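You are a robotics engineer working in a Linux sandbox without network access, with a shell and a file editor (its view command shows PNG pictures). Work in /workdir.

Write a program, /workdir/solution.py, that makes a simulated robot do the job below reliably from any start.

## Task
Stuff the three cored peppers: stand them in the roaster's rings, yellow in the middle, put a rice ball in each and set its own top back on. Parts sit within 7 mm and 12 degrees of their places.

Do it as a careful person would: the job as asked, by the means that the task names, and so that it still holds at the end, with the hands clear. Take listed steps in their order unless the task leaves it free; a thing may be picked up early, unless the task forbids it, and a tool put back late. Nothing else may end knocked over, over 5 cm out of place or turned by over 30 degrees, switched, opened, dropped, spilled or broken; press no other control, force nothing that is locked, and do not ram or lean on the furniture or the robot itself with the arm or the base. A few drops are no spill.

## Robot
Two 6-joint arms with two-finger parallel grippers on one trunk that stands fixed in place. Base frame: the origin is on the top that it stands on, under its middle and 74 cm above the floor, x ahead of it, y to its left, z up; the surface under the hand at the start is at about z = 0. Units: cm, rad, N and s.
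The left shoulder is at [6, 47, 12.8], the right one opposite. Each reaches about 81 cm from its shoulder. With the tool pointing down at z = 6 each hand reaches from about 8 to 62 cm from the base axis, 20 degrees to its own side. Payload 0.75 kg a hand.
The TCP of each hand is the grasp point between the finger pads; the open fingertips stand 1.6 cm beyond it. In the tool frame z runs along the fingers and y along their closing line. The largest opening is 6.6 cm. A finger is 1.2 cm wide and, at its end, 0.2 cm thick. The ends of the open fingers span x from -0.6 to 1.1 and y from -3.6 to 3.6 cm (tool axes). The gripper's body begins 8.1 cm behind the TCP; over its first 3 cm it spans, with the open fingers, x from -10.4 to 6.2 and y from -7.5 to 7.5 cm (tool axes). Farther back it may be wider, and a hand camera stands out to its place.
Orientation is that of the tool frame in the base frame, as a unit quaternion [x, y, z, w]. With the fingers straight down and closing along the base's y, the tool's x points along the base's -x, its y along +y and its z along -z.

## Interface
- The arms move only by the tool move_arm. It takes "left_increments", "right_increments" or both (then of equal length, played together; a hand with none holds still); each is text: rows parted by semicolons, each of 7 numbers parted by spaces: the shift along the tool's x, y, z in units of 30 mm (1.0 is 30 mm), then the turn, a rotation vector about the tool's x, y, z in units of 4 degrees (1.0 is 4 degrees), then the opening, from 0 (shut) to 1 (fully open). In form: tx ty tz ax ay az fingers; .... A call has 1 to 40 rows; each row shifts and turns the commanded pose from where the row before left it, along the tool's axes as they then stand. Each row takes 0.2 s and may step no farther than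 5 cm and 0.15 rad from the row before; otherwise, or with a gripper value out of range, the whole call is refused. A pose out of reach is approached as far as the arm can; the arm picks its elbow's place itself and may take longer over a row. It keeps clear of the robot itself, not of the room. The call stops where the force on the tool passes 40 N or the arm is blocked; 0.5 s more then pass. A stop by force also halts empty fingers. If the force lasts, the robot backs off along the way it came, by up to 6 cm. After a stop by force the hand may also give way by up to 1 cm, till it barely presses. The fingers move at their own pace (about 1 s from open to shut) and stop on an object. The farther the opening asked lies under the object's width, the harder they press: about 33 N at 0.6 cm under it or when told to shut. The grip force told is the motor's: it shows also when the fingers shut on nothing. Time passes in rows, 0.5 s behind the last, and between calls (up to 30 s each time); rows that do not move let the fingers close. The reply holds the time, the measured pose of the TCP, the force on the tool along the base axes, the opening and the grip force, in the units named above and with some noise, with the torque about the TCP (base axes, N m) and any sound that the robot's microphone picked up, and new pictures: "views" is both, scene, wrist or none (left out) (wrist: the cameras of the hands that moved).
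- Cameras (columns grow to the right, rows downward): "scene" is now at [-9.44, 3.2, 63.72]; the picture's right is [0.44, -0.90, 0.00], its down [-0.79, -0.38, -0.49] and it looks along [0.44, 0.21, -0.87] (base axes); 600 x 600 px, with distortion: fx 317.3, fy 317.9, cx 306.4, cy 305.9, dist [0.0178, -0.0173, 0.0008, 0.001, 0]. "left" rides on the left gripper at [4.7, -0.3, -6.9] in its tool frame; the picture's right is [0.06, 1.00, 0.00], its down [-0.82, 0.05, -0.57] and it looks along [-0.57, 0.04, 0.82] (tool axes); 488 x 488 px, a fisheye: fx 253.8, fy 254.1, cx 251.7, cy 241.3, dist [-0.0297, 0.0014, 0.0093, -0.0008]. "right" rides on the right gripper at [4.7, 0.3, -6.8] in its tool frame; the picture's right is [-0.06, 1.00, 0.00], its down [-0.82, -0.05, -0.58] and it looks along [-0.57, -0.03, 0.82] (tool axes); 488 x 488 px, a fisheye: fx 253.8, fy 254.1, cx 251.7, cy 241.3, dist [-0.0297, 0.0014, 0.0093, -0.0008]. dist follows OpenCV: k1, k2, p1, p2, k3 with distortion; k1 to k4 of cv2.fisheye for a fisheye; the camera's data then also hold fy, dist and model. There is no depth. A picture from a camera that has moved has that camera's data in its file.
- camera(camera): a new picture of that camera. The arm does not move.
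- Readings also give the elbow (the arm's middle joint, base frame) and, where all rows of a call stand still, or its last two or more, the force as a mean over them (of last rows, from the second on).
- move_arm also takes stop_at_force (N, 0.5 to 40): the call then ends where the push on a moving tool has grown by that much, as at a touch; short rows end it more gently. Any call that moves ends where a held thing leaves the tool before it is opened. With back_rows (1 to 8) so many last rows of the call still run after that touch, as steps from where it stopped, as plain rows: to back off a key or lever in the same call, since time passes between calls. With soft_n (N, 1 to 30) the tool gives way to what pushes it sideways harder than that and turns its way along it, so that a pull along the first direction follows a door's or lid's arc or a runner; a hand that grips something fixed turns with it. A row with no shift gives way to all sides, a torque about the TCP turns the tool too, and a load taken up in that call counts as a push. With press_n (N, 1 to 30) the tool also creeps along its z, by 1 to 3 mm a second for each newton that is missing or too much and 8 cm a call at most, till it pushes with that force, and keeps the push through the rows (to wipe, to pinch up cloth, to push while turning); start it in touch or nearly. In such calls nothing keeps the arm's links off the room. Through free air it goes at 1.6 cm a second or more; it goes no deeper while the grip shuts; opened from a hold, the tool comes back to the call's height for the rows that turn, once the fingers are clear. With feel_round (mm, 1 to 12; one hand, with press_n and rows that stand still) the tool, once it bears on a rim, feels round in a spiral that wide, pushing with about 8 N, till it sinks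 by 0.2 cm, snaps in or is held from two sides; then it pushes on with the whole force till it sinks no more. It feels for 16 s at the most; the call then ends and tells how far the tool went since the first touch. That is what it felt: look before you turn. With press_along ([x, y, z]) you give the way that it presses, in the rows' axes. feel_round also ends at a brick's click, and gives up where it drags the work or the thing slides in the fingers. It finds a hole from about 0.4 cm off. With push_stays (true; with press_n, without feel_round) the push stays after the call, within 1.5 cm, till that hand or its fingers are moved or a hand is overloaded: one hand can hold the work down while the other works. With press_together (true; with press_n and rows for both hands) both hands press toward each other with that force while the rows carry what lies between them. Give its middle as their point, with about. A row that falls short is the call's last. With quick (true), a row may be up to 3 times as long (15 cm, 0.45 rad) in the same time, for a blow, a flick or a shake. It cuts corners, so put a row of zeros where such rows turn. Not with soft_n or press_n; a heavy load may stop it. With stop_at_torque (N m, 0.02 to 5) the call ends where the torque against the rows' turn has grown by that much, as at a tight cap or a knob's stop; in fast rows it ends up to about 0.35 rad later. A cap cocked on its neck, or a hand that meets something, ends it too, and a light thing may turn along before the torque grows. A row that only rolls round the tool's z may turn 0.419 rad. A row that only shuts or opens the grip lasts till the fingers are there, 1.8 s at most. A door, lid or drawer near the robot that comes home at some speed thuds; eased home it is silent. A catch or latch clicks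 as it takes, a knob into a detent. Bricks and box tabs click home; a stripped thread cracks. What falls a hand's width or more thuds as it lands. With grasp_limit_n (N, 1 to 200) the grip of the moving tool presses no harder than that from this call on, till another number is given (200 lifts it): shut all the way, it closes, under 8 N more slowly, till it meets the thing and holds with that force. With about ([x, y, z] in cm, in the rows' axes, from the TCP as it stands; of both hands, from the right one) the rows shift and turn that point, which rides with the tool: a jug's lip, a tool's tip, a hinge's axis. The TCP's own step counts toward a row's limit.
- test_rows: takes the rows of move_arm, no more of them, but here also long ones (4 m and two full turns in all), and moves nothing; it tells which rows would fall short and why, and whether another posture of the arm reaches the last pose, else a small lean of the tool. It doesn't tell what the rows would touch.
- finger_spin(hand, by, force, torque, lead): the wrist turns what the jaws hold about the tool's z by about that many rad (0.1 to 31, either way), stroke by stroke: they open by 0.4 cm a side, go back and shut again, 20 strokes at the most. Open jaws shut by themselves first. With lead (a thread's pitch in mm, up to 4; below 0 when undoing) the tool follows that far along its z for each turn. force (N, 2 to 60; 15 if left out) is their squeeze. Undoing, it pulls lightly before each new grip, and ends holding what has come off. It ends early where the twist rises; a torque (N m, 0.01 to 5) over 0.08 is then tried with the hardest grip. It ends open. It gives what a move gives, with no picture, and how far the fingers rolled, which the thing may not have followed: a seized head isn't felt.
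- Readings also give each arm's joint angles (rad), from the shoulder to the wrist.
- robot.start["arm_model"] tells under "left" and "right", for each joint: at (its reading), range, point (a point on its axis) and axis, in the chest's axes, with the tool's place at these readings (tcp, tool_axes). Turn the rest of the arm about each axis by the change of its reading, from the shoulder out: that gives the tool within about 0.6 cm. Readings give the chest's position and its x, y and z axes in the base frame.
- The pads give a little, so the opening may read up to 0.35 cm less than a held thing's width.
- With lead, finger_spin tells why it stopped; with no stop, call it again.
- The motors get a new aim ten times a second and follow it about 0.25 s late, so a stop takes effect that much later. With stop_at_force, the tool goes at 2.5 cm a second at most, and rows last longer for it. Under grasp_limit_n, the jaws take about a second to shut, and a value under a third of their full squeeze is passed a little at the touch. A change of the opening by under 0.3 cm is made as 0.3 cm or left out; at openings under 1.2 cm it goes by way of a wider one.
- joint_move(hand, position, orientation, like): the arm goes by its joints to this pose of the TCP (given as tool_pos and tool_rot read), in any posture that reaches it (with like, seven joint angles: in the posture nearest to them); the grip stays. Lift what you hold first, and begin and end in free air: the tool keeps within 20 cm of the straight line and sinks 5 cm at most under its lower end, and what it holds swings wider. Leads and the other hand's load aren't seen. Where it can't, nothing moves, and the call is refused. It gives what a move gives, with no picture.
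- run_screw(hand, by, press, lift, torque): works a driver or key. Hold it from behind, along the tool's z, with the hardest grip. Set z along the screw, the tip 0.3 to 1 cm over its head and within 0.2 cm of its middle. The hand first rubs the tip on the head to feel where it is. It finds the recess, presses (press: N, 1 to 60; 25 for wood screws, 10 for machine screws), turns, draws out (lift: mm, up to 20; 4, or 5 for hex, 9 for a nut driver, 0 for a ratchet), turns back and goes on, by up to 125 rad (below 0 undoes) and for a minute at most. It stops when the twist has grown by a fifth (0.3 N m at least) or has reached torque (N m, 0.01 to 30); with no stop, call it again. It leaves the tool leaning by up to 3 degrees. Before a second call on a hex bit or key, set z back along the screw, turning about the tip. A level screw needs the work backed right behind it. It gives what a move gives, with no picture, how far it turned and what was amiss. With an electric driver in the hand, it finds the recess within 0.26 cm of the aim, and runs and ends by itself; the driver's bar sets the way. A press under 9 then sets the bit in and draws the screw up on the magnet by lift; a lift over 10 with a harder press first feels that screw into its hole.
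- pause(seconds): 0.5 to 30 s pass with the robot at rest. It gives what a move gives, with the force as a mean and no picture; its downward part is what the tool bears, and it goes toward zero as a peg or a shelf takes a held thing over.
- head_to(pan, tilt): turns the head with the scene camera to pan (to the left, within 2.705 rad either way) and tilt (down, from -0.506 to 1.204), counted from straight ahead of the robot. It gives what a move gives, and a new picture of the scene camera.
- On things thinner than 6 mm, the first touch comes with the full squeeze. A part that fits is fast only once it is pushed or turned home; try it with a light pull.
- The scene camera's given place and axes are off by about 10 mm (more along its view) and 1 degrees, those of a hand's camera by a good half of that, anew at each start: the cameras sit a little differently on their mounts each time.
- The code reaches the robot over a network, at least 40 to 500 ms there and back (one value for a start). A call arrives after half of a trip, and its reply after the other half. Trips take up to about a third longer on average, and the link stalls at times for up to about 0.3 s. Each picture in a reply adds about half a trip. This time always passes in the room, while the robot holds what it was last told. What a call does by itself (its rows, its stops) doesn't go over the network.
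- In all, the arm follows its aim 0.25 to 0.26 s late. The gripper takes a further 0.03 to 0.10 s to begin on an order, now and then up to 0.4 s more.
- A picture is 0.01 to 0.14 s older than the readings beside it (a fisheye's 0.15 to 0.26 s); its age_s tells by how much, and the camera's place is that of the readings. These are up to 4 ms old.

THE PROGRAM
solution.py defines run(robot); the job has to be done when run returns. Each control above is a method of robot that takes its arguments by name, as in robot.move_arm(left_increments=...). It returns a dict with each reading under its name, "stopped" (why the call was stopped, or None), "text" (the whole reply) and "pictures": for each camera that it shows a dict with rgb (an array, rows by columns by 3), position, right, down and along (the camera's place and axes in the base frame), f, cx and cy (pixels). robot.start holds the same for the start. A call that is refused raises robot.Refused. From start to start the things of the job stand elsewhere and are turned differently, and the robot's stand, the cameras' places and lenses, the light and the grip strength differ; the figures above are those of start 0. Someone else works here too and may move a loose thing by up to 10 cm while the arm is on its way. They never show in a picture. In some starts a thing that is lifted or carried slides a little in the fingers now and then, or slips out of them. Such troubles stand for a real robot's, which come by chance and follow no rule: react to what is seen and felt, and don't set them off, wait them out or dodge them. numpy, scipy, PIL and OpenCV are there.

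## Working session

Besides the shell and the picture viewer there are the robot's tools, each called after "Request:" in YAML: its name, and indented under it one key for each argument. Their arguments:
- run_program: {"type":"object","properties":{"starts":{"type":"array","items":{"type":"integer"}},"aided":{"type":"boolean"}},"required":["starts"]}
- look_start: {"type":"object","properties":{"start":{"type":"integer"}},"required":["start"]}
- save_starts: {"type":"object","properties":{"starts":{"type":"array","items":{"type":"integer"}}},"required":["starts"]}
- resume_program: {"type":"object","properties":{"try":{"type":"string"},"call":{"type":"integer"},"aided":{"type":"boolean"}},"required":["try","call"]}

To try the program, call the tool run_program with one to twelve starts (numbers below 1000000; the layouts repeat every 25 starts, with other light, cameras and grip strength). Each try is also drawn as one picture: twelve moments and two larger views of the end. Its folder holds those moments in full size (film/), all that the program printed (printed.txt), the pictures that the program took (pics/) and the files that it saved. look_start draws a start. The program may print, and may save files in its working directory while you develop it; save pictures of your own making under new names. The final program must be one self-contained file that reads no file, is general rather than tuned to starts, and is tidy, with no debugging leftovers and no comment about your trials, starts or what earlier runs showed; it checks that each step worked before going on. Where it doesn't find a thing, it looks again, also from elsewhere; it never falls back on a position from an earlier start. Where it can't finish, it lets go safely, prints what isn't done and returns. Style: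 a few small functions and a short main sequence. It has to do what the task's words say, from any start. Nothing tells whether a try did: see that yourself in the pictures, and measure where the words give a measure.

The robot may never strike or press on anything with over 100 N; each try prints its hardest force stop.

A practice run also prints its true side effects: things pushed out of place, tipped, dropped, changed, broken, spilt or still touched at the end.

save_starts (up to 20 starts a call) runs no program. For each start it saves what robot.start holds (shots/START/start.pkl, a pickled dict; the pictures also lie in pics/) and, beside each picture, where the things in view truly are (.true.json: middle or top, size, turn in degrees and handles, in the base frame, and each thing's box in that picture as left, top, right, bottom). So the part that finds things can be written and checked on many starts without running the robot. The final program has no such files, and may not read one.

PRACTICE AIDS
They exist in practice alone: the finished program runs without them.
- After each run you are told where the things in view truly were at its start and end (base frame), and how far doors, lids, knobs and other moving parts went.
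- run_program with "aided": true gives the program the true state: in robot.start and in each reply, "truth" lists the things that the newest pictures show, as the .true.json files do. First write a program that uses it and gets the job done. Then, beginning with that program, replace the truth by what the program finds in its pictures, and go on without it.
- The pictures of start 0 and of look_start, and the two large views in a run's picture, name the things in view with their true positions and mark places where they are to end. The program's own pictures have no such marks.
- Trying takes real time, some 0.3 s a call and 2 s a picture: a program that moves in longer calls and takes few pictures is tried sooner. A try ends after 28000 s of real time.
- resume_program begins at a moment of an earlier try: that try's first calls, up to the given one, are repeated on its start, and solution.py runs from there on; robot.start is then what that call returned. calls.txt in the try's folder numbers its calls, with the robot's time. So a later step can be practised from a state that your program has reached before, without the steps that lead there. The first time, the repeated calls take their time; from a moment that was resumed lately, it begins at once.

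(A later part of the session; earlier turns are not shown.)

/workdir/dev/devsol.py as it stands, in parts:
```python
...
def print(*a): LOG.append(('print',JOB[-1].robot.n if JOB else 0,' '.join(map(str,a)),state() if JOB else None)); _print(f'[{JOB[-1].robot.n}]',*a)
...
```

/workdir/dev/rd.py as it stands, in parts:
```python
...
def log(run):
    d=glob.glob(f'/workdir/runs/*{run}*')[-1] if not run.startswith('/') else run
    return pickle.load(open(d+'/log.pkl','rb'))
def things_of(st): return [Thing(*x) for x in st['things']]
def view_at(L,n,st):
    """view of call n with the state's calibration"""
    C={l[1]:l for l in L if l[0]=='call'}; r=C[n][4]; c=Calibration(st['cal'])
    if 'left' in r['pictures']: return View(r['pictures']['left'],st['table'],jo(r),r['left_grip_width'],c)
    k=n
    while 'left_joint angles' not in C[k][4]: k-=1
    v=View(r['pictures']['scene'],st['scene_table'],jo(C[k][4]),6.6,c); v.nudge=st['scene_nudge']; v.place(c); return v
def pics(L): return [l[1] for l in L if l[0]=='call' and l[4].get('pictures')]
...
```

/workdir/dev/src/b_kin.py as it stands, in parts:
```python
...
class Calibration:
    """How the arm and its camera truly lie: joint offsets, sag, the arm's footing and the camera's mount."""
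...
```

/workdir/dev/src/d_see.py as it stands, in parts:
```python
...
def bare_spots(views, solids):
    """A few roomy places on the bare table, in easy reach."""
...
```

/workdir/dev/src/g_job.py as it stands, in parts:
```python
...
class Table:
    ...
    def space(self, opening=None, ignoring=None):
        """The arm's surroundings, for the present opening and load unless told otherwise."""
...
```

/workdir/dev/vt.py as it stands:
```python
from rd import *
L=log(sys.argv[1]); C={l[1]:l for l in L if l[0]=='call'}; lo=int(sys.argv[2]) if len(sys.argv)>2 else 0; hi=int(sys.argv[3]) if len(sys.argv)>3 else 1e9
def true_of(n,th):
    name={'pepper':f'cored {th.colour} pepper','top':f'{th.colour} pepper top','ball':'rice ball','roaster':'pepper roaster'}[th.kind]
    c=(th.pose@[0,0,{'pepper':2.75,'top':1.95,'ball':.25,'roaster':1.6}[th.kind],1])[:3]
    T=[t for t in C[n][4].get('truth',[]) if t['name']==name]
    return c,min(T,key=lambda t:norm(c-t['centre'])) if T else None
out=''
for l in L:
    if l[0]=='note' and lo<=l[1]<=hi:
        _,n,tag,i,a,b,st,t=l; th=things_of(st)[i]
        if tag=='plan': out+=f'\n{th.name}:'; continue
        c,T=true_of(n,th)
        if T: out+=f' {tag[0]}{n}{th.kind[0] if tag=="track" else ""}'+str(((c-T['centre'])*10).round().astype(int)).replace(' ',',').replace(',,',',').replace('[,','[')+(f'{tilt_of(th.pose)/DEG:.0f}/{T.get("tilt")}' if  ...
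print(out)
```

Request:
run_program:
  starts: [1,16,19,6]
  aided: true

```text
start 1: the program ran to its end; ended at 992 s after 376 calls; force stops 0; side effects: none; picture: runs/014_start1/film.png
truly, at the start (base frame, cm): pepper roaster middle [27.5, 16.9, 1.6], turned 158.0 degrees; cored red pepper middle [20.0, 45.7, 3.8], turned 119.0 degrees; rice ball middle [18.7, -12.0, 2.3], turned -82.0 degrees; red pepper top middle [53.5, 43.6, 2.0], turned -149.0 degrees; cored yellow pepper middle [13.7, 33.0, 2.7], turned 89.0 degrees; rice ball middle [25.5, -10.0, 2.3], turned -12.0 degrees; yellow pepper top middle [39.1, 35.5, 3.0], turned 16.0 degrees; cored green pepper middle [27.4, 56.2, 2.8], turned 112.0 degrees; rice ball middle [32.5, -10.0, 2.3], turned 58.0 degrees; green pepper top middle [37.1, 52.8, 2.6], turned 62.0 degrees; leaflet middle [58.2, -52.1, 13.3], turned -90.0 degrees; freezer caddy middle [30.8, -52.1, 1.1], turned -90.0 degrees; green pepper wedge middle [40.1, -33.2, 2.3], turned -120.0 degrees; orange pepper wedge middle [32.3, -33.6, 2.3], turned 70.0 degrees; green pepper wedge middle [24.8, -33.4, 2.3], turned -75.0 degrees; small white chopping board middle [32.3, -29.6, 0.5], turned -90.0 degrees
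truly, at the end (base frame, cm): pepper roaster middle [27.5, 16.9, 1.6], turned 158.0 degrees; cored red pepper middle [19.7, 20.3, 3.2], turned 69.0 degrees; red pepper top middle [19.6, 20.3, 7.9], turned 159.0 degrees; cored yellow pepper middle [27.4, 16.6, 3.2], turned 68.0 degrees; yellow pepper top middle [27.4, 16.8, 7.9], turned -26.0 degrees; cored green pepper middle [34.9, 13.8, 3.2], turned 69.0 degrees; green pepper top middle [35.0, 13.8, 7.9], turned -25.0 degrees; bamboo chopping board middle [32.8, 42.1, 0.5], turned -90.0 degrees; orange pepper wedge middle [32.3, -33.6, 2.3], turned 70.0 degrees; green pepper wedge middle [24.8, -33.4, 2.3], turned -75.0 degrees; green pepper wedge middle [40.1, -33.2, 2.3], turned -120.0 degrees; freezer caddy middle [30.8, -52.1, 1.1], turned -90.0 degrees; small white chopping board middle [32.3, -29.6, 0.5], turned -90.0 degrees; green pepper wedge middle [32.4, -25.6, 2.3], turned 110.0 degrees; red pepper wedge middle [25.0, -25.8, 2.3], turned -110.0 degrees; leaflet middle [55.9, 8.4, 13.3], turned -91.0 degrees
[376] Done.
t=992 calls=376 cpu=31

start 16: the program ran to its end; ended at 440 s after 174 calls; force stops 0; side effects: none; picture: runs/014_start16/film.png
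truly, at the start (base frame, cm): pepper roaster middle [15.6, 19.6, 1.6], turned 16.0 degrees; cored red pepper middle [40.0, 30.9, 2.8], turned -74.0 degrees; rice ball middle [20.5, -0.5, 2.3], turned -80.0 degrees; red pepper top middle [16.3, 56.9, 2.5], turned 74.0 degrees; cored yellow pepper middle [35.9, 16.6, 2.8], turned 161.0 degrees; rice ball middle [27.2, 1.7, 2.3], turned -10.0 degrees; yellow pepper top middle [22.2, 44.4, 3.0], turned 129.0 degrees; cored green pepper middle [7.9, 62.2, 2.8], turned -156.0 degrees; rice ball middle [34.3, 2.0, 2.3], turned 60.0 degrees; green pepper top middle [41.0, 54.7, 3.0], turned 86.0 degrees; leaflet middle [58.2, -42.1, 13.3], turned -90.0 degrees; freezer caddy middle [30.8, -42.1, 1.1], turned -90.0 degrees; mixed pepper tub middle [38.3, -60.6, 2.7], turned -90.0 degrees; bamboo chopping board middle [31.9, 50.7, 0.5], turned -94.0 degrees; green pepper tub middle [24.8, -60.6, 2.7], turned -90.0 degrees; green pepper wedge middle [40.1, -23.2, 2.3], turned -120.0 degrees
truly, at the end (base frame, cm): pepper roaster middle [15.6, 19.6, 1.6], turned 16.0 degrees; cored red pepper middle [23.6, 21.8, 3.2], turned -73.0 degrees; rice ball middle [20.5, -0.5, 2.3], turned -80.0 degrees; red pepper top middle [16.3, 56.9, 2.5], turned 74.0 degrees; cored yellow pepper middle [15.6, 19.9, 3.2], turned 107.0 degrees; rice ball middle [27.2, 1.7, 2.3], turned -10.0 degrees; yellow pepper top middle [22.2, 44.4, 3.0], turned 129.0 degrees; cored green pepper middle [7.9, 62.2, 2.8], turned -156.0 degrees; rice ball middle [34.3, 2.0, 2.3], turned 60.0 degrees; green pepper top middle [41.0, 54.7, 3.0], turned 86.0 degrees; leaflet middle [57.4, 22.0, 13.3], turned -91.0 degrees; freezer caddy middle [30.8, -42.1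, 1.1], turned -90.0 degrees; orange pepper wedge middle [32.3, -23.6, 2.3], turned 70.0 degrees; bamboo chopping board middle [31.9, 50.7, 0.5], turned -94.0 degrees; green pepper wedge middle [24.8, -23.4, 2.3], turned -75.0 degrees; mixed pepper tub middle [38.3, -60.6, 2.7], turned -90.0 degrees
[110] Looking again: no way to take the green pepper
[124] Looking again: no way to take the green pepper
[138] Looking again: no way to take the green pepper
[153] Looking again: no way to take the green pepper
[168] Looking again: no way to take the green pepper
[174] Not done: yellow pepper: no rice ball; yellow pepper: top not on; red pepper: no rice ball; red pepper: top not on; green pepper: not in its ring; green pepper: no rice ball; green pepper: top not on
t=440 calls=174 cpu=30

start 19: the program ran to its end; ended at 243 s after 81 calls; force stops 0; side effects: sp green is still touched; picture: runs/014_start19/film.png
truly, at the start (base frame, cm): pepper roaster middle [23.0, 21.0, 1.6], turned -122.0 degrees; cored red pepper middle [46.6, 42.6, 3.8], turned -90.0 degrees; rice ball middle [26.6, -3.4, 2.3], turned -114.0 degrees; red pepper top middle [24.5, 58.6, 2.5], turned 45.0 degrees; cored yellow pepper middle [20.2, 46.8, 2.8], turned -164.0 degrees; rice ball middle [33.4, -5.3, 2.3], turned -44.0 degrees; yellow pepper top middle [41.9, 50.6, 3.0], turned -123.0 degrees; cored green pepper middle [57.7, 54.0, 2.7], turned 109.0 degrees; rice ball middle [39.3, -9.2, 2.3], turned 26.0 degrees; green pepper top middle [41.6, 21.6, 2.0], turned -178.0 degrees; freezer caddy middle [35.8, -47.1, 1.1], turned -90.0 degrees; leaflet middle [63.2, -47.1, 13.3], turned -90.0 degrees; orange pepper wedge middle [37.3, -28.6, 2.3], turned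 70.0 degrees; mixed pepper tub middle [43.3, -65.6, 2.7], turned -90.0 degrees; green pepper wedge middle [45.1, -28.2, 2.3], turned -120.0 degrees; green pepper wedge middle [29.8, -28.4, 2.3], turned -75.0 degrees
truly, at the end (base frame, cm): pepper roaster middle [23.0, 21.0, 1.6], turned -122.0 degrees; cored red pepper middle [46.6, 42.6, 3.8], turned -90.0 degrees; rice ball middle [26.6, -3.4, 2.3], turned -114.0 degrees; red pepper top middle [24.5, 58.6, 2.5], turned 45.0 degrees; cored yellow pepper middle [20.2, 46.8, 2.8], turned -164.0 degrees; rice ball middle [33.4, -5.3, 2.3], turned -44.0 degrees; yellow pepper top middle [41.9, 50.6, 3.0], turned -123.0 degrees; cored green pepper middle [40.7, 29.9, 18.7], turned -168.0 degrees; rice ball middle [39.3, -9.2, 2.3], turned 26.0 degrees; green pepper top middle [41.6, 21.6, 2.0], turned -178.0 degrees; freezer caddy middle [35.8, -47.1, 1.1], turned -90.0 degrees; bamboo chopping board middle [37.8, 47.1, 0.5], turned -90.0 degrees; green pepper wedge middle [29.8, -28.4, 2.3], turned -75.0 degrees; orange pepper wedge middle [37.3, -28.6, 2.3], turned 70.0 degrees; leaflet middle [63.2, 18.9, 13.3], turned -90.0 degrees; green pepper wedge middle [45.1, -28.2, 2.3], turned -120.0 degrees
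[45] Looking again: nowhere to set the green pepper down
[55] Looking again: nowhere to set the green pepper down
[63] Looking again: nowhere to set the green pepper down
[71] Looking again: nowhere to set the green pepper down
[79] Looking again: nowhere to set the green pepper down
[80] While leaving: nowhere to set the green pepper down
[81] Not done: yellow pepper: not in its ring; yellow pepper: no rice ball; yellow pepper: top not on; red pepper: not in its ring; red pepper: no rice ball; red pepper: top not on; green pepper: not in its ring; green pepper: no rice ball; green pepper: top not on
t=243 calls=81 cpu=24

start 6: the program ran to its end; ended at 952 s after 392 calls; force stops 0; side effects: none; picture: runs/014_start6/film.png
truly, at the start (base frame, cm): pepper roaster middle [34.7, 10.9, 1.6], turned -170.0 degrees; cored red pepper middle [56.5, 43.4, 2.7], turned -69.0 degrees; rice ball middle [17.2, -8.9, 2.3], turned -78.0 degrees; red pepper top middle [42.0, 24.5, 2.0], turned 126.0 degrees; cored yellow pepper middle [31.9, 40.6, 3.8], turned 171.0 degrees; rice ball middle [23.8, -6.5, 2.3], turned -8.0 degrees; yellow pepper top middle [12.9, 19.5, 2.0], turned -93.0 degrees; cored green pepper middle [31.2, 24.4, 2.8], turned 146.0 degrees; rice ball middle [30.9, -6.0, 2.3], turned 62.0 degrees; green pepper top middle [38.0, 54.5, 2.5], turned -135.0 degrees; oblong plate middle [24.0, -6.9, 0.6], turned -78.0 degrees; bamboo chopping board middle [36.6, 42.7, 0.5], turned -89.0 degrees; green pepper wedge middle [37.4, -25.6, 2.3], turned 110.0 degrees; red pepper wedge middle [30.0, -25.8, 2.3], turned -110.0 degrees; yellow pepper wedge middle [44.9, -25.8, 2.3], turned -65.0 degrees; leaflet middle [60.6, 8.8, 13.3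], turned -90.0 degrees
truly, at the end (base frame, cm): pepper roaster middle [34.7, 10.9, 1.6], turned -170.0 degrees; cored red pepper middle [26.7, 9.4, 3.2], turned 10.0 degrees; red pepper top middle [26.7, 9.5, 7.9], turned 101.0 degrees; cored yellow pepper middle [34.9, 11.0, 3.2], turned 100.0 degrees; yellow pepper top middle [35.1, 11.0, 7.9], turned -77.0 degrees; cored green pepper middle [43.1, 12.6, 3.2], turned 100.0 degrees; green pepper top middle [43.0, 12.7, 7.9], turned 11.0 degrees; bamboo chopping board middle [36.7, 42.7, 0.5], turned -89.0 degrees; green pepper wedge middle [29.7, -33.4, 2.3], turned -75.0 degrees; orange pepper wedge middle [37.2, -33.6, 2.3], turned 70.0 degrees; freezer caddy middle [35.8, -52.1, 1.1], turned -90.0 degrees; green pepper wedge middle [45.1, -33.2, 2.3], turned -120.0 degrees; red pepper wedge middle [30.0, -25.8, 2.3], turned -110.0 degrees; small white chopping board middle [37.3, -29.6, 0.5], turned -90.0 degrees; green pepper wedge middle [37.4, -25.6, 2.3], turned 110.0 degrees; yellow pepper wedge middle [44.9, -25.8, 2.3], turned -65.0 degrees
[392] Done.
t=952 calls=392 cpu=37
```

```bash
cd /workdir/dev
python rd.py 014_start19 0 60 | cut -c1-300; python vt.py 014_start19 0 56| cut -c1-400; python rd.py 014_start1 0 80 | cut -c1-300;  python rd.py 014_start6 0 80 | cut -c1-300; python rd.py 014_start16 0 112 | cut -c1-100; cat > u9.py <<'E'
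from rd import *
import t7
def job_at(run,n):
    L=log(run); l=[l for l in L if l[0] in('print','note') and l[1]<=n][-1]; st=l[3] if l[0]=='print' else l[6]; C={l[1]:l for l in L if l[0]=='call'}
    j=Job(t7.Rb); j.things=things_of(st); j.arm.calibration=Calibration(st['cal']); j.room=st['room']; j.round_views=[view_at(L,k,st) for k in pics(L)[:13]]
    j.held=None if st['held'] is None else j.things[st['held']]; j.grip=st['grip']; j.arm.reply=[C[k][4] for k in C if k<=n and 'left_grip_width' in C[k][4]][-1]
    return j,L,C
if __name__=='__main__':
    j,L,C=job_at('014_start16',110); t=j.get('pepper','green'); print(t.pose[:3],-j.room[0][10,3],[ (l[1],round(l[4],1)) for l in L if l[0]=='note' and l[2]=='cost' and 100<l[1]<=110])
    print([ [C[k][4][x] for x in C[k][4] if 'short' in x or 'reach' in x] for k in C if C[k][2]=='test_rows' and 100<k<=110])
    j,L,C=job_at('014_start19',45); print(j.grip,[s[:2,3] for s in bare_spots(j.round_views,j.space(ignoring=j.held).solids)]); print(inv([l for l in L if l[2]=='plan'][0][4]))
E
python u9.py
```

```text
 in[0. 0.] in[0.1 0.  0.  0. ] in[] in[0. 0.] in[0.1 0.  0.  0.  0. ] in[]
[34] t=121 green pepper cost 13.4#1 tilt 33: t37p(0.8/9 0.82) t40p(1.4/6 0.79) h45(4.1/4 0.67)
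[45] Looking again: nowhere to set the green pepper down c55p(0.3/0 0.82) in[] in[] in[]
[55] Looking again: nowhere to set the green pepper down
 in[0. 0. 0.] in[0.] in[] in[0. 0. 0.] in[0. 0. 0. 0.] in[0. 0. 0.]
[42] t=161 yellow pepper cost 1.0#1 tilt 0: t47p(1.3/1 0.84) t54p(0.3/1 0.77) h59(1.6/1 0.72) h61(3.8/6 0.64) h61(3.8/6 0.64) h61(4.2/6 0.64) t61r(1.1/0 0.68) h63(0.3/1 0.66) h63(1.1/3 0.64) h63(0.4/1 0.65) h69(0.8/2 0.67) PUT71[ 0.1  0.5 -0.2]/0.5 t77p(3.0/3 0.69)
[78] t=245 red pepper cost 1.1#1 tilt 2:
 in[0. 0.] in[] in[0.] in[0. 0.] in[0.] in[]
[42] t=158 red pepper cost 8.0#1 tilt 22: t46p(2.9/8 0.86) t54p(0.4/3 0.65) h59(3.9/6 0.65) h59(1.2/5 0.65) h59(4.1/8 0.68) h63(2.9/10 0.64) h63(2.9/9 0.61) h63(3.2/17 0.66) h66(4.9/8 0.78) PUT68[ 2.4 -0.1  2.4]/0.7 t74p(11.5/11 0.72)
[75] t=247 red pepper cost 5.1#1 tilt 24: t78p(2.3/5 0.76)
 in[0. 0. 0.] in[0.] in[] in[0. 0. 0.] in[0. 0. 0. 0.] in[0. 0. 0.]
[42] t=161 yellow pepper cost 1.0#1 tilt 0: t47p(1.3/1 0.84) t54p(0.3/1 0.77) h59(1.6/1 0.72) h61(3.
[78] t=245 red pepper cost 1.1#1 tilt 2: t82p(1.7/1 0.81) t90p(0.4/1 0.73) h93(0.3/1 0.70) h95(0.7/1
[110] Looking again: no way to take the green pepper
[[ 0.92 -0.38  0.    8.16]
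 [ 0.38  0.92  0.   61.91]
 [-0.   -0.    1.   -0.44]] 69.2 [(106, np.float64(6.5)), (107, np.float64(9.0)), (108, np.float64(10.2)), (109, np.float64(12.3))]
[["row 16, 17 (row 16: the arm would meet the robot's body; short by 1.7 cm and 0.0 rad; another posture of the arm reaches the last pose)"], ["row 16 (row 16: the arm would meet the robot's body; short by 0.4 cm and 0.0 rad; another posture of the arm reaches the last pose)"], ["row 16, 17 (row 16: the arm would meet the robot's body; short by 0.8 cm and 0.0 rad; another posture of the arm reaches the last pose)"], ["row 16 (row 16: the arm would meet the robot's body; short by 1.2 cm and 0.0 rad; another posture of the arm reaches the last pose)"]]
[[-0.01 -0.11  0.99 -3.02]
 [ 0.91 -0.4  -0.04  0.28]
 [ 0.4   0.91  0.11  0.77]
 [ 0.    0.    0.    1.  ]] [array([35.2,  9.2]), array([41.6, 34. ]), array([15.2, -1.2])]
[[ 0.   -0.17  0.98 -3.17]
 [ 0.91 -0.4  -0.07  0.29]
 [ 0.41  0.9   0.16  0.84]
 [ 0.    0.    0.    1.  ]]Traceback (most recent call last):
  File "/workdir/dev/vt.py", line 11, in <module>
    _,n,tag,i,a,b,st,t=l; th=things_of(st)[i]
                             ~~~~~~~~~~~~~^^^
TypeError: list indices must be integers or slices, not NoneType
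```

```bash
cd /workdir; ls; ls dev dev/src; wc -l dev/src/*.py; cat dev/devsol.py
```

```text
dev
pics
runs
shots
solution.py
start0
dev:
__pycache__
arm0.py
ba.py
ba0.pkl
cal.pkl
cams.pkl
col.py
common.py
crop.py
devsol.py
ed.py
err.py
k2.py
kin.py
lay.py
lay2.py
lib.py
ls.py
m1.py
m2.py
m3.py
m4.py
m5.py
m6.py
mont.py
rd.py
sc0.png
sc12.png
sc18.png
sc6.png
src
sv.py
t.png
t1.py
t2.png
t2.py
t3.py
t4.py
t5.py
t6.py
t7.py
th0.npy
u1.py
u2.py
u3.py
u4.py
u5.py
u6.py
u7.py
u8.py
u9.py
vis0.py
vt.py

dev/src:
a_geom.py
b_kin.py
c_things.py
d_see.py
e_free.py
f_arm.py
g_job.py
  119 dev/src/a_geom.py
  108 dev/src/b_kin.py
   70 dev/src/c_things.py
  552 dev/src/d_see.py
  155 dev/src/e_free.py
  110 dev/src/f_arm.py
  456 dev/src/g_job.py
 1570 total
import pickle,glob,time,traceback
for f in sorted(glob.glob('/workdir/dev/src/[a-z]_*.py')): exec(compile(open(f).read(),f,'exec'))
np.set_printoptions(precision=2,suppress=True,linewidth=200)
LOG=[]; JOB=[]
_run=run; _init=Job.__init__
def __init(self,robot): _init(self,robot); JOB.append(self)
Job.__init__=__init
class Spy:
    def __init__(s,r): s.r=r; s.start=r.start; s.Refused=r.Refused; s.n=0; s.t=0; s.last=r.start
    def __getattr__(s,k):
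        def f(**a):
            s.n+=1; out=getattr(s.r,k)(**a); s.t=out.get('time',s.t); s.last=out
            LOG.append(('call',s.n,k,{x:y for x,y in a.items() if 'incr' not in x},{x:y for x,y in out.items() if x!='text' or out.get('stopped')}))
            return out
        return f
def state():
    j=JOB[-1]; return dict(things=[(t.kind,t.colour,t.pose.copy()) for t in j.things],held=j.things.index(j.held) if j.held in j.things else None,grip=j.grip,cal=j.arm.calibration.values,table=j.tint,room=j.room,scene_nudge=j.scene_nudge,scene_table=j.scene_tint)
def note(tag,thing=None,a=None,b=None):
    j=JOB[-1]; LOG.append(('note',j.robot.n,tag,j.things.index(thing) if thing in j.things else None,a,b,state(),j.robot.t))
_print=print
def print(*a): LOG.append(('print',JOB[-1].robot.n if JOB else 0,' '.join(map(str,a)),state() if JOB else None)); _print(f'[{JOB[-1].robot.n}]',*a)
def run(robot):
    spy=Spy(robot)
    try: _run(spy)
    except Exception: _print(traceback.format_exc()[-900:])
    finally: _print(f't={spy.t:.0f} calls={spy.n} cpu={time.process_time():.0f}'); pickle.dump(LOG,open('log.pkl','wb'))
```

```bash
cd /workdir/dev/src; cat a_geom.py b_kin.py c_things.py
```

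```text
"""Stuff three cored peppers, working with the left arm and the camera on its hand.

The arm's readings are some degrees off, so a round of pictures first calibrates arm and camera.
Every thing is measured by fitting the outline of its known shape to the pictures.
Lengths are in cm, angles in rad, and poses are 4 x 4 matrices in the base frame.
"""
import functools
import itertools

import cv2
import numpy as np
from numpy.linalg import inv, norm
from scipy.ndimage import gaussian_filter, gaussian_filter1d
from scipy.spatial.transform import Rotation

DEG = np.pi / 180
X, Y, Z = 0, 1, 2


class Trouble(Exception):
    """A step did not work out; the table has to be looked over before going on."""


# ---------------------------------------------------------------- poses

def shift(x=0.0, y=0.0, z=0.0):
    offset = np.stack(np.broadcast_arrays(x, y, z), -1)
    pose = np.tile(np.eye(4), offset.shape[:-1] + (1, 1))
    pose[..., :3, 3] = offset
    return pose


def turn(axis, angle):
    i, j = (axis + 1) % 3, (axis + 2) % 3
    pose = np.tile(np.eye(4), np.shape(angle) + (1, 1))
    pose[..., i, i] = pose[..., j, j] = np.cos(angle)
    pose[..., j, i] = np.sin(angle)
    pose[..., i, j] = -pose[..., j, i]
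    return pose


def twist(step):
    """The pose that shifts by step[:3] and turns by the rotation vector step[3:]."""
    pose = shift(*step[:3])
    pose[:3, :3] = Rotation.from_rotvec(step[3:]).as_matrix()
    return pose


def step_between(start, end):
    """Shift and rotation vector from one pose to another, in the axes of the first."""
    change = inv(start) @ end
    return np.r_[change[:3, 3], Rotation.from_matrix(change[:3, :3]).as_rotvec()]


def moved(pose, points):
    return points @ np.swapaxes(pose[..., :3, :3], -1, -2) + pose[..., None, :3, 3]


def tilt_of(pose):
    return np.arccos(np.clip(pose[..., 2, 2], -1, 1))


def yaw_of(pose):
    return np.arctan2(pose[1, 0] - pose[0, 1], pose[0, 0] + pose[1, 1])


def grid(*axes):
    """All combinations of the given values, one array for each axis."""
    return [a.ravel() for a in np.meshgrid(*axes, indexing='ij')]


def sigmoid(x):
    return 1 / (1 + np.exp(-np.clip(x, -30, 30)))


# ---------------------------------------------------------------- convex solids

DIRECTIONS = np.array([d for d in itertools.product((-1, 0, 1), repeat=3) if any(d)])
DIRECTIONS = DIRECTIONS / norm(DIRECTIONS, axis=1, keepdims=True)


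def solid(points, pose=np.eye(4)):
    """The bounding planes of a convex solid round points that are given in a pose's frame."""
    normals = DIRECTIONS @ pose[:3, :3].T
    return np.c_[normals, (moved(pose, points) @ normals.T).max(0)].astype(np.float32)


def box(xs, ys, zs):
    return np.stack(grid(xs, ys, zs), 1)


def drum(radius, zs):
    angle, z = grid(np.arange(16) * np.pi / 8, zs)
    return np.c_[radius * np.cos(angle), radius * np.sin(angle), z]


def distance(points, solids):
    """How far points are from the nearest of the solids (never too large a figure)."""
    flat = points.reshape(-1, 3).T.astype(np.float32)
    gap = np.full(flat.shape[1], np.inf, np.float32)
    for planes in solids:
        np.minimum(gap, (planes[:, :3] @ flat - planes[:, 3:]).max(0), out=gap)
    return gap.reshape(points.shape[:-1])


def crosses(eye, points, planes, beyond=False):
    """Whether the sight lines to these points (or also beyond them) pass through a solid."""
    slope = (points - eye) @ planes[:, :3].T
    reach = (planes[:, 3] - planes[:, :3] @ eye) / np.where(abs(slope) < 1e-9, 1e-9, slope)
    enter = np.where(slope <= -1e-9, reach, 0).max(-1)
    leave = np.where(slope > -1e-9, reach, np.inf).min(-1)
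    return (enter < leave) & (leave > 0) & (beyond | (enter < 1))


def rod(start, end, radius, count):
    """A row of spheres (x, y, z, radius)."""
    return np.c_[np.linspace(start, end, count), np.full(count, radius)]


# ---------------------------------------------------------------- the left arm's geometry

SHOULDER = np.array([6.0, 47.0, 12.8])
UPPER_ARM = np.array([5.96, 0.0, 30.01])
FOREARM, HAND = 30.0, 19.97
LOWEST = np.array([-2.0, -1.7, 0.6, -2.6, 0.25, -3.0])
HIGHEST = np.array([2.2, 1.15, 3.0, 2.6, 2.15, 3.0])
FULL_OPENING = 6.6
PAD = np.array([0.28, 0.0, 0.9])
DOWN = turn(Y, np.pi)
QUARTERS = turn(Z, np.arange(4) * np.pi / 2)


def link_poses(joints):
    """Poses of upper arm, forearm and tool."""
    q = np.moveaxis(joints, -1, 0)
    upper = shift(*SHOULDER) @ turn(Z, -q[0]) @ turn(Y, q[1])
    fore = upper @ shift(*UPPER_ARM) @ turn(Y, q[2])
    wrist = fore @ shift(z=FOREARM) @ turn(Z, -q[3]) @ turn(Y, q[4])
    return upper, fore, wrist @ turn(Z, -q[5]) @ shift(z=HAND)


def tool_pose(joints):
    return link_poses(joints)[2]


def joints_for(tool):
    """Elbow-up joint angles for tool poses; out of reach the elbow comes out straight."""
    x, y, z = np.moveaxis(tool[..., :3, 3] - HAND * tool[..., :3, 2] - SHOULDER, -1, 0)
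    upper, bend = norm(UPPER_ARM), np.arctan2(UPPER_ARM[0], UPPER_ARM[2])
    span = np.sqrt(x * x + y * y + z * z)
    lean = np.arctan2(np.hypot(x, y), z)
    near = lean - np.arccos(np.clip((upper ** 2 + span ** 2 - FOREARM ** 2) / (2 * upper * span), -1, 1))
    far = lean + np.arccos(np.clip((FOREARM ** 2 + span ** 2 - upper ** 2) / (2 * FOREARM * span), -1, 1))
    waist = -np.arctan2(y, x)
    w = turn(Y, -far) @ turn(Z, waist) @ tool
    return np.stack([waist, near - bend, far - near + bend, -np.arctan2(w[..., 1, 2], w[..., 0, 2]),
                     tilt_of(w), -np.arctan2(w[..., 2, 1], -w[..., 2, 0])], -1)


def within_limits(joints):
    return ((joints > LOWEST) & (joints < HIGHEST)).all(-1)


class Calibration:
    """How the arm and its camera truly lie: joint offsets, sag, the arm's footing and the camera's mount."""
    SPREAD = np.r_[[0.015] * 3, 0.05, 0.02, 0.05, [0.007] * 4, 0.3, [0.006] * 2, [0.4, 0.4, 0.8], [0.01] * 3]

    def __init__(self, values=np.zeros(19)):
        self.values = values
        self.offsets, self.sag = values[:6], values[6:10]
        self.footing = shift(*SHOULDER) @ twist(np.r_[0, 0, values[10:13], 0]) @ shift(*-SHOULDER)
        self.mount = twist(values[13:])

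    def joint_errors(self, joints):
        q = np.moveaxis(joints, -1, 0)
        fore = q[1] + q[2]
        hand = np.sin(fore) * np.cos(q[4]) + np.cos(fore) * np.cos(q[3]) * np.sin(q[4])
        elbow = np.sin(fore) + 0.3 * hand
        loads = [np.sin(q[1] + 0.2) + 0.7 * elbow, elbow, np.sin(fore) * np.sin(q[3]) * np.sin(q[4]),
                 np.sin(fore) * np.cos(q[3]) * np.cos(q[4]) + np.cos(fore) * np.sin(q[4])]
        errors = np.zeros_like(joints) + self.offsets
        errors[..., 1:5] += np.stack(loads, -1) * self.sag
        return errors

    def links(self, joints):
        return [self.footing @ pose for pose in link_poses(joints + self.joint_errors(joints))]

    def tool(self, joints):
        return self.links(joints)[2]

    def joints(self, tool):
        true = joints_for(inv(self.footing) @ tool)
        return true - self.joint_errors(true - self.joint_errors(true))


OWN_BASE = [solid(drum(11, (0, 2.5)), shift(*SHOULDER[:2])), solid(drum(7.8, (0, 16)), shift(*SHOULDER[:2]))]
# The robot itself refuses to bring the hand, as it reads it, into these.
KEEP_OUT = [solid(drum(11.6, (0, 3.3)), shift(*SHOULDER[:2])), solid(drum(10.2, (0, 8.4)), shift(*SHOULDER[:2])),
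            solid(box((-14, 6), (37, 57), (0, 8)))]
HEAD_POLE = solid(drum(5, (0, 80)), turn(Y, -11 * DEG))
UPPER_ARM_SPHERES = np.r_[rod((0, 0, 10), (0, 0, 24), 2.8, 4), rod((1, 0, 29), UPPER_ARM, 4.2, 2)]
UPPER_ARM_BOX = solid(box((-4, 4), (-4.8, 4.8), (0, 32)))
FOREARM_SPHERES = rod((0, 0, 5), (0, 0, FOREARM), 3.6, 7)
GRIPPER_SPHERES = np.r_[rod((0, -6.1, -8.5), (0, 6.1, -8.5), 1.9, 7),
                        rod((4.9, 0, -8.2), (3.5, 0, -10.5), 1.6, 2),
                        rod((-1.8, 0, -11.4), (0, 0, -HAND), 3.5, 4),
                        rod((-9, -0.8, -11.6), (-9, 0.8, -11.6), 2.8, 2),
                        rod((-6, 0, -12), (-6, 0, -12), 2.4, 1)]


def finger_corners(opening, back):
    """Corners of both fingers' cross-sections this far back from their tips: side, section, corner, xyz."""
    back = np.asarray(back, float)[:, None]
    inner = opening / 2 + 0.09 * back
    outer = inner + np.minimum(0.2 + 0.39 * back, 2.3)
    half = np.minimum(0.55 + 0.35 * back, 2.6)
    x, y = PAD[X] + half * [1, 1, -1, -1], np.where([True, False, False, True], inner, outer)
    return np.stack([np.stack(np.broadcast_arrays(x, side * y, 1.6 - back), -1) for side in (-1, 1)])


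def hand_spheres(opening):
    """Spheres in the tool frame that outline gripper and fingers."""
    corners = finger_corners(opening, [0, 1.2, 2.6, 4.2, 6])
    points = np.r_[corners.reshape(-1, 3), corners[:, 2:, 1:3].mean(2).reshape(-1, 3)]
    return np.r_[GRIPPER_SPHERES, np.c_[points, np.zeros(len(points))]]


# ---------------------------------------------------------------- the things

COLOURS = ('yellow', 'red', 'green')
PEPPER_HEIGHT, BALL_RADIUS, BALL_SEAT = 5.5, 1.68, 2.35
RING_SPACING, RING_RADIUS, RING_HEIGHT, PAN_FLOOR = 8.22, 3.37, 3.06, 0.4
PAN_HALF, PAN_CORNER, PAN_HEIGHT = np.array([13.71, 5.37]), 1.78, 2.02


def lobed(radii, heights, lobes=(), rows=22, columns=96):
    """Surface points of a body with this profile and a four-lobed section, notched on its x and y axes."""
    along = np.r_[0, np.cumsum(np.hypot(np.diff(radii), np.diff(heights)))]
    s, angle = grid(np.linspace(0, along[-1], rows), np.arange(columns) * 2 * np.pi / columns)
    r = np.interp(s, along, radii) * (1 + sum(c * np.cos(4 * (k + 1) * angle) for k, c in enumerate(lobes)))
    return np.c_[r * np.cos(angle), r * np.sin(angle), np.interp(s, along, heights)]


def pan_outline():
    angle = np.arange(4)[:, None] * np.pi / 2 + np.linspace(0, np.pi / 2, 8)
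    corners = np.array([[1, 1], [-1, 1], [-1, -1], [1, -1]])[:, None] * (PAN_HALF - PAN_CORNER)
    loop = (corners + PAN_CORNER * np.stack([np.cos(angle), np.sin(angle)], -1)).reshape(-1, 2)
    loop = np.r_[loop, loop[:1]]
    along = np.r_[0, np.cumsum(norm(np.diff(loop, axis=0), axis=1))]
    s = np.linspace(0, along[-1], 96, endpoint=False)
    return np.c_[np.interp(s, along, loop[:, 0]), np.interp(s, along, loop[:, 1]), np.full(96, PAN_HEIGHT)]


PEPPER_LOBES = (-0.05, -0.011, -0.003, -0.003)
ARC = np.linspace(0, np.pi, 19)
SURFACE = {
    'pepper': lobed([1.53, 1.8, 2.04, 2.26, 2.4, 2.52, 2.63, 2.7, 2.78, 2.83],
                    [0, 0.15, 0.4, 0.8, 1.4, 2.2, 3, 4, 4.8, PEPPER_HEIGHT], PEPPER_LOBES, 28),
    'top': lobed([2.7, 2.74, 2.67, 2.47, 2.14, 1.8], [0, 0.36, 0.79, 1.12, 1.32, 1.44],
                 (-0.057, -0.014, -0.006, -0.003), 12),
    'ball': lobed(BALL_RADIUS * np.sin(ARC), -1.76 * np.cos(ARC), rows=30, columns=64),
    'roaster': np.r_[pan_outline(), pan_outline() * [1, 1, 0]]}
STEM = np.r_[drum(0.9, (1.4,)), drum(1.2, (3.9,))]
STEM_END = np.array([0, 0.75, 3.78])
STEM_GRIP = shift(z=1.5) @ turn(X, -18 * DEG) @ shift(z=1.3)
INNER_RIM = lobed([2.83, 2.83], [PEPPER_HEIGHT] * 2, PEPPER_LOBES, 1, 48)
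INNER_RIM[:, :2] *= 1 - 0.445 / norm(INNER_RIM[:, :2], axis=1, keepdims=True)
RINGS = [lobed([RING_RADIUS] * 2, [RING_HEIGHT] * 2, (), 1, 40) + [k * RING_SPACING, 0, 0] for k in (-1, 0, 1)]
MIDDLE = {'pepper': 3.0, 'top': 0.7, 'ball': 0.0, 'roaster': 1.5}


class Thing:
    """A pepper, top, loose rice ball or the roaster. The frame is at its foot, a ball's at its middle."""

    def __init__(self, kind, colour, pose):
        self.kind, self.colour, self.pose = kind, colour, pose
        self.well_seen = self.accepted = self.filled = False
        self.tries = 0
        self.name = {'ball': 'rice ball', 'roaster': 'roaster'}.get(kind, f'{colour} {kind}')

    @property
    def middle(self):
        return (self.pose @ [0, 0, MIDDLE[self.kind], 1])[:3]

    @property
    def body(self):
        return solid(SURFACE[self.kind][::3], self.pose)

    @property
    def solids(self):
        extra = {'top': STEM, 'roaster': np.concatenate(RINGS) * 1.04}
        return [self.body] + ([solid(extra[self.kind], self.pose)] if self.kind in extra else [])

    def over(self, roaster):
        return (abs((inv(roaster.pose) @ [*self.middle, 1])[:2]) < PAN_HALF).all()
```

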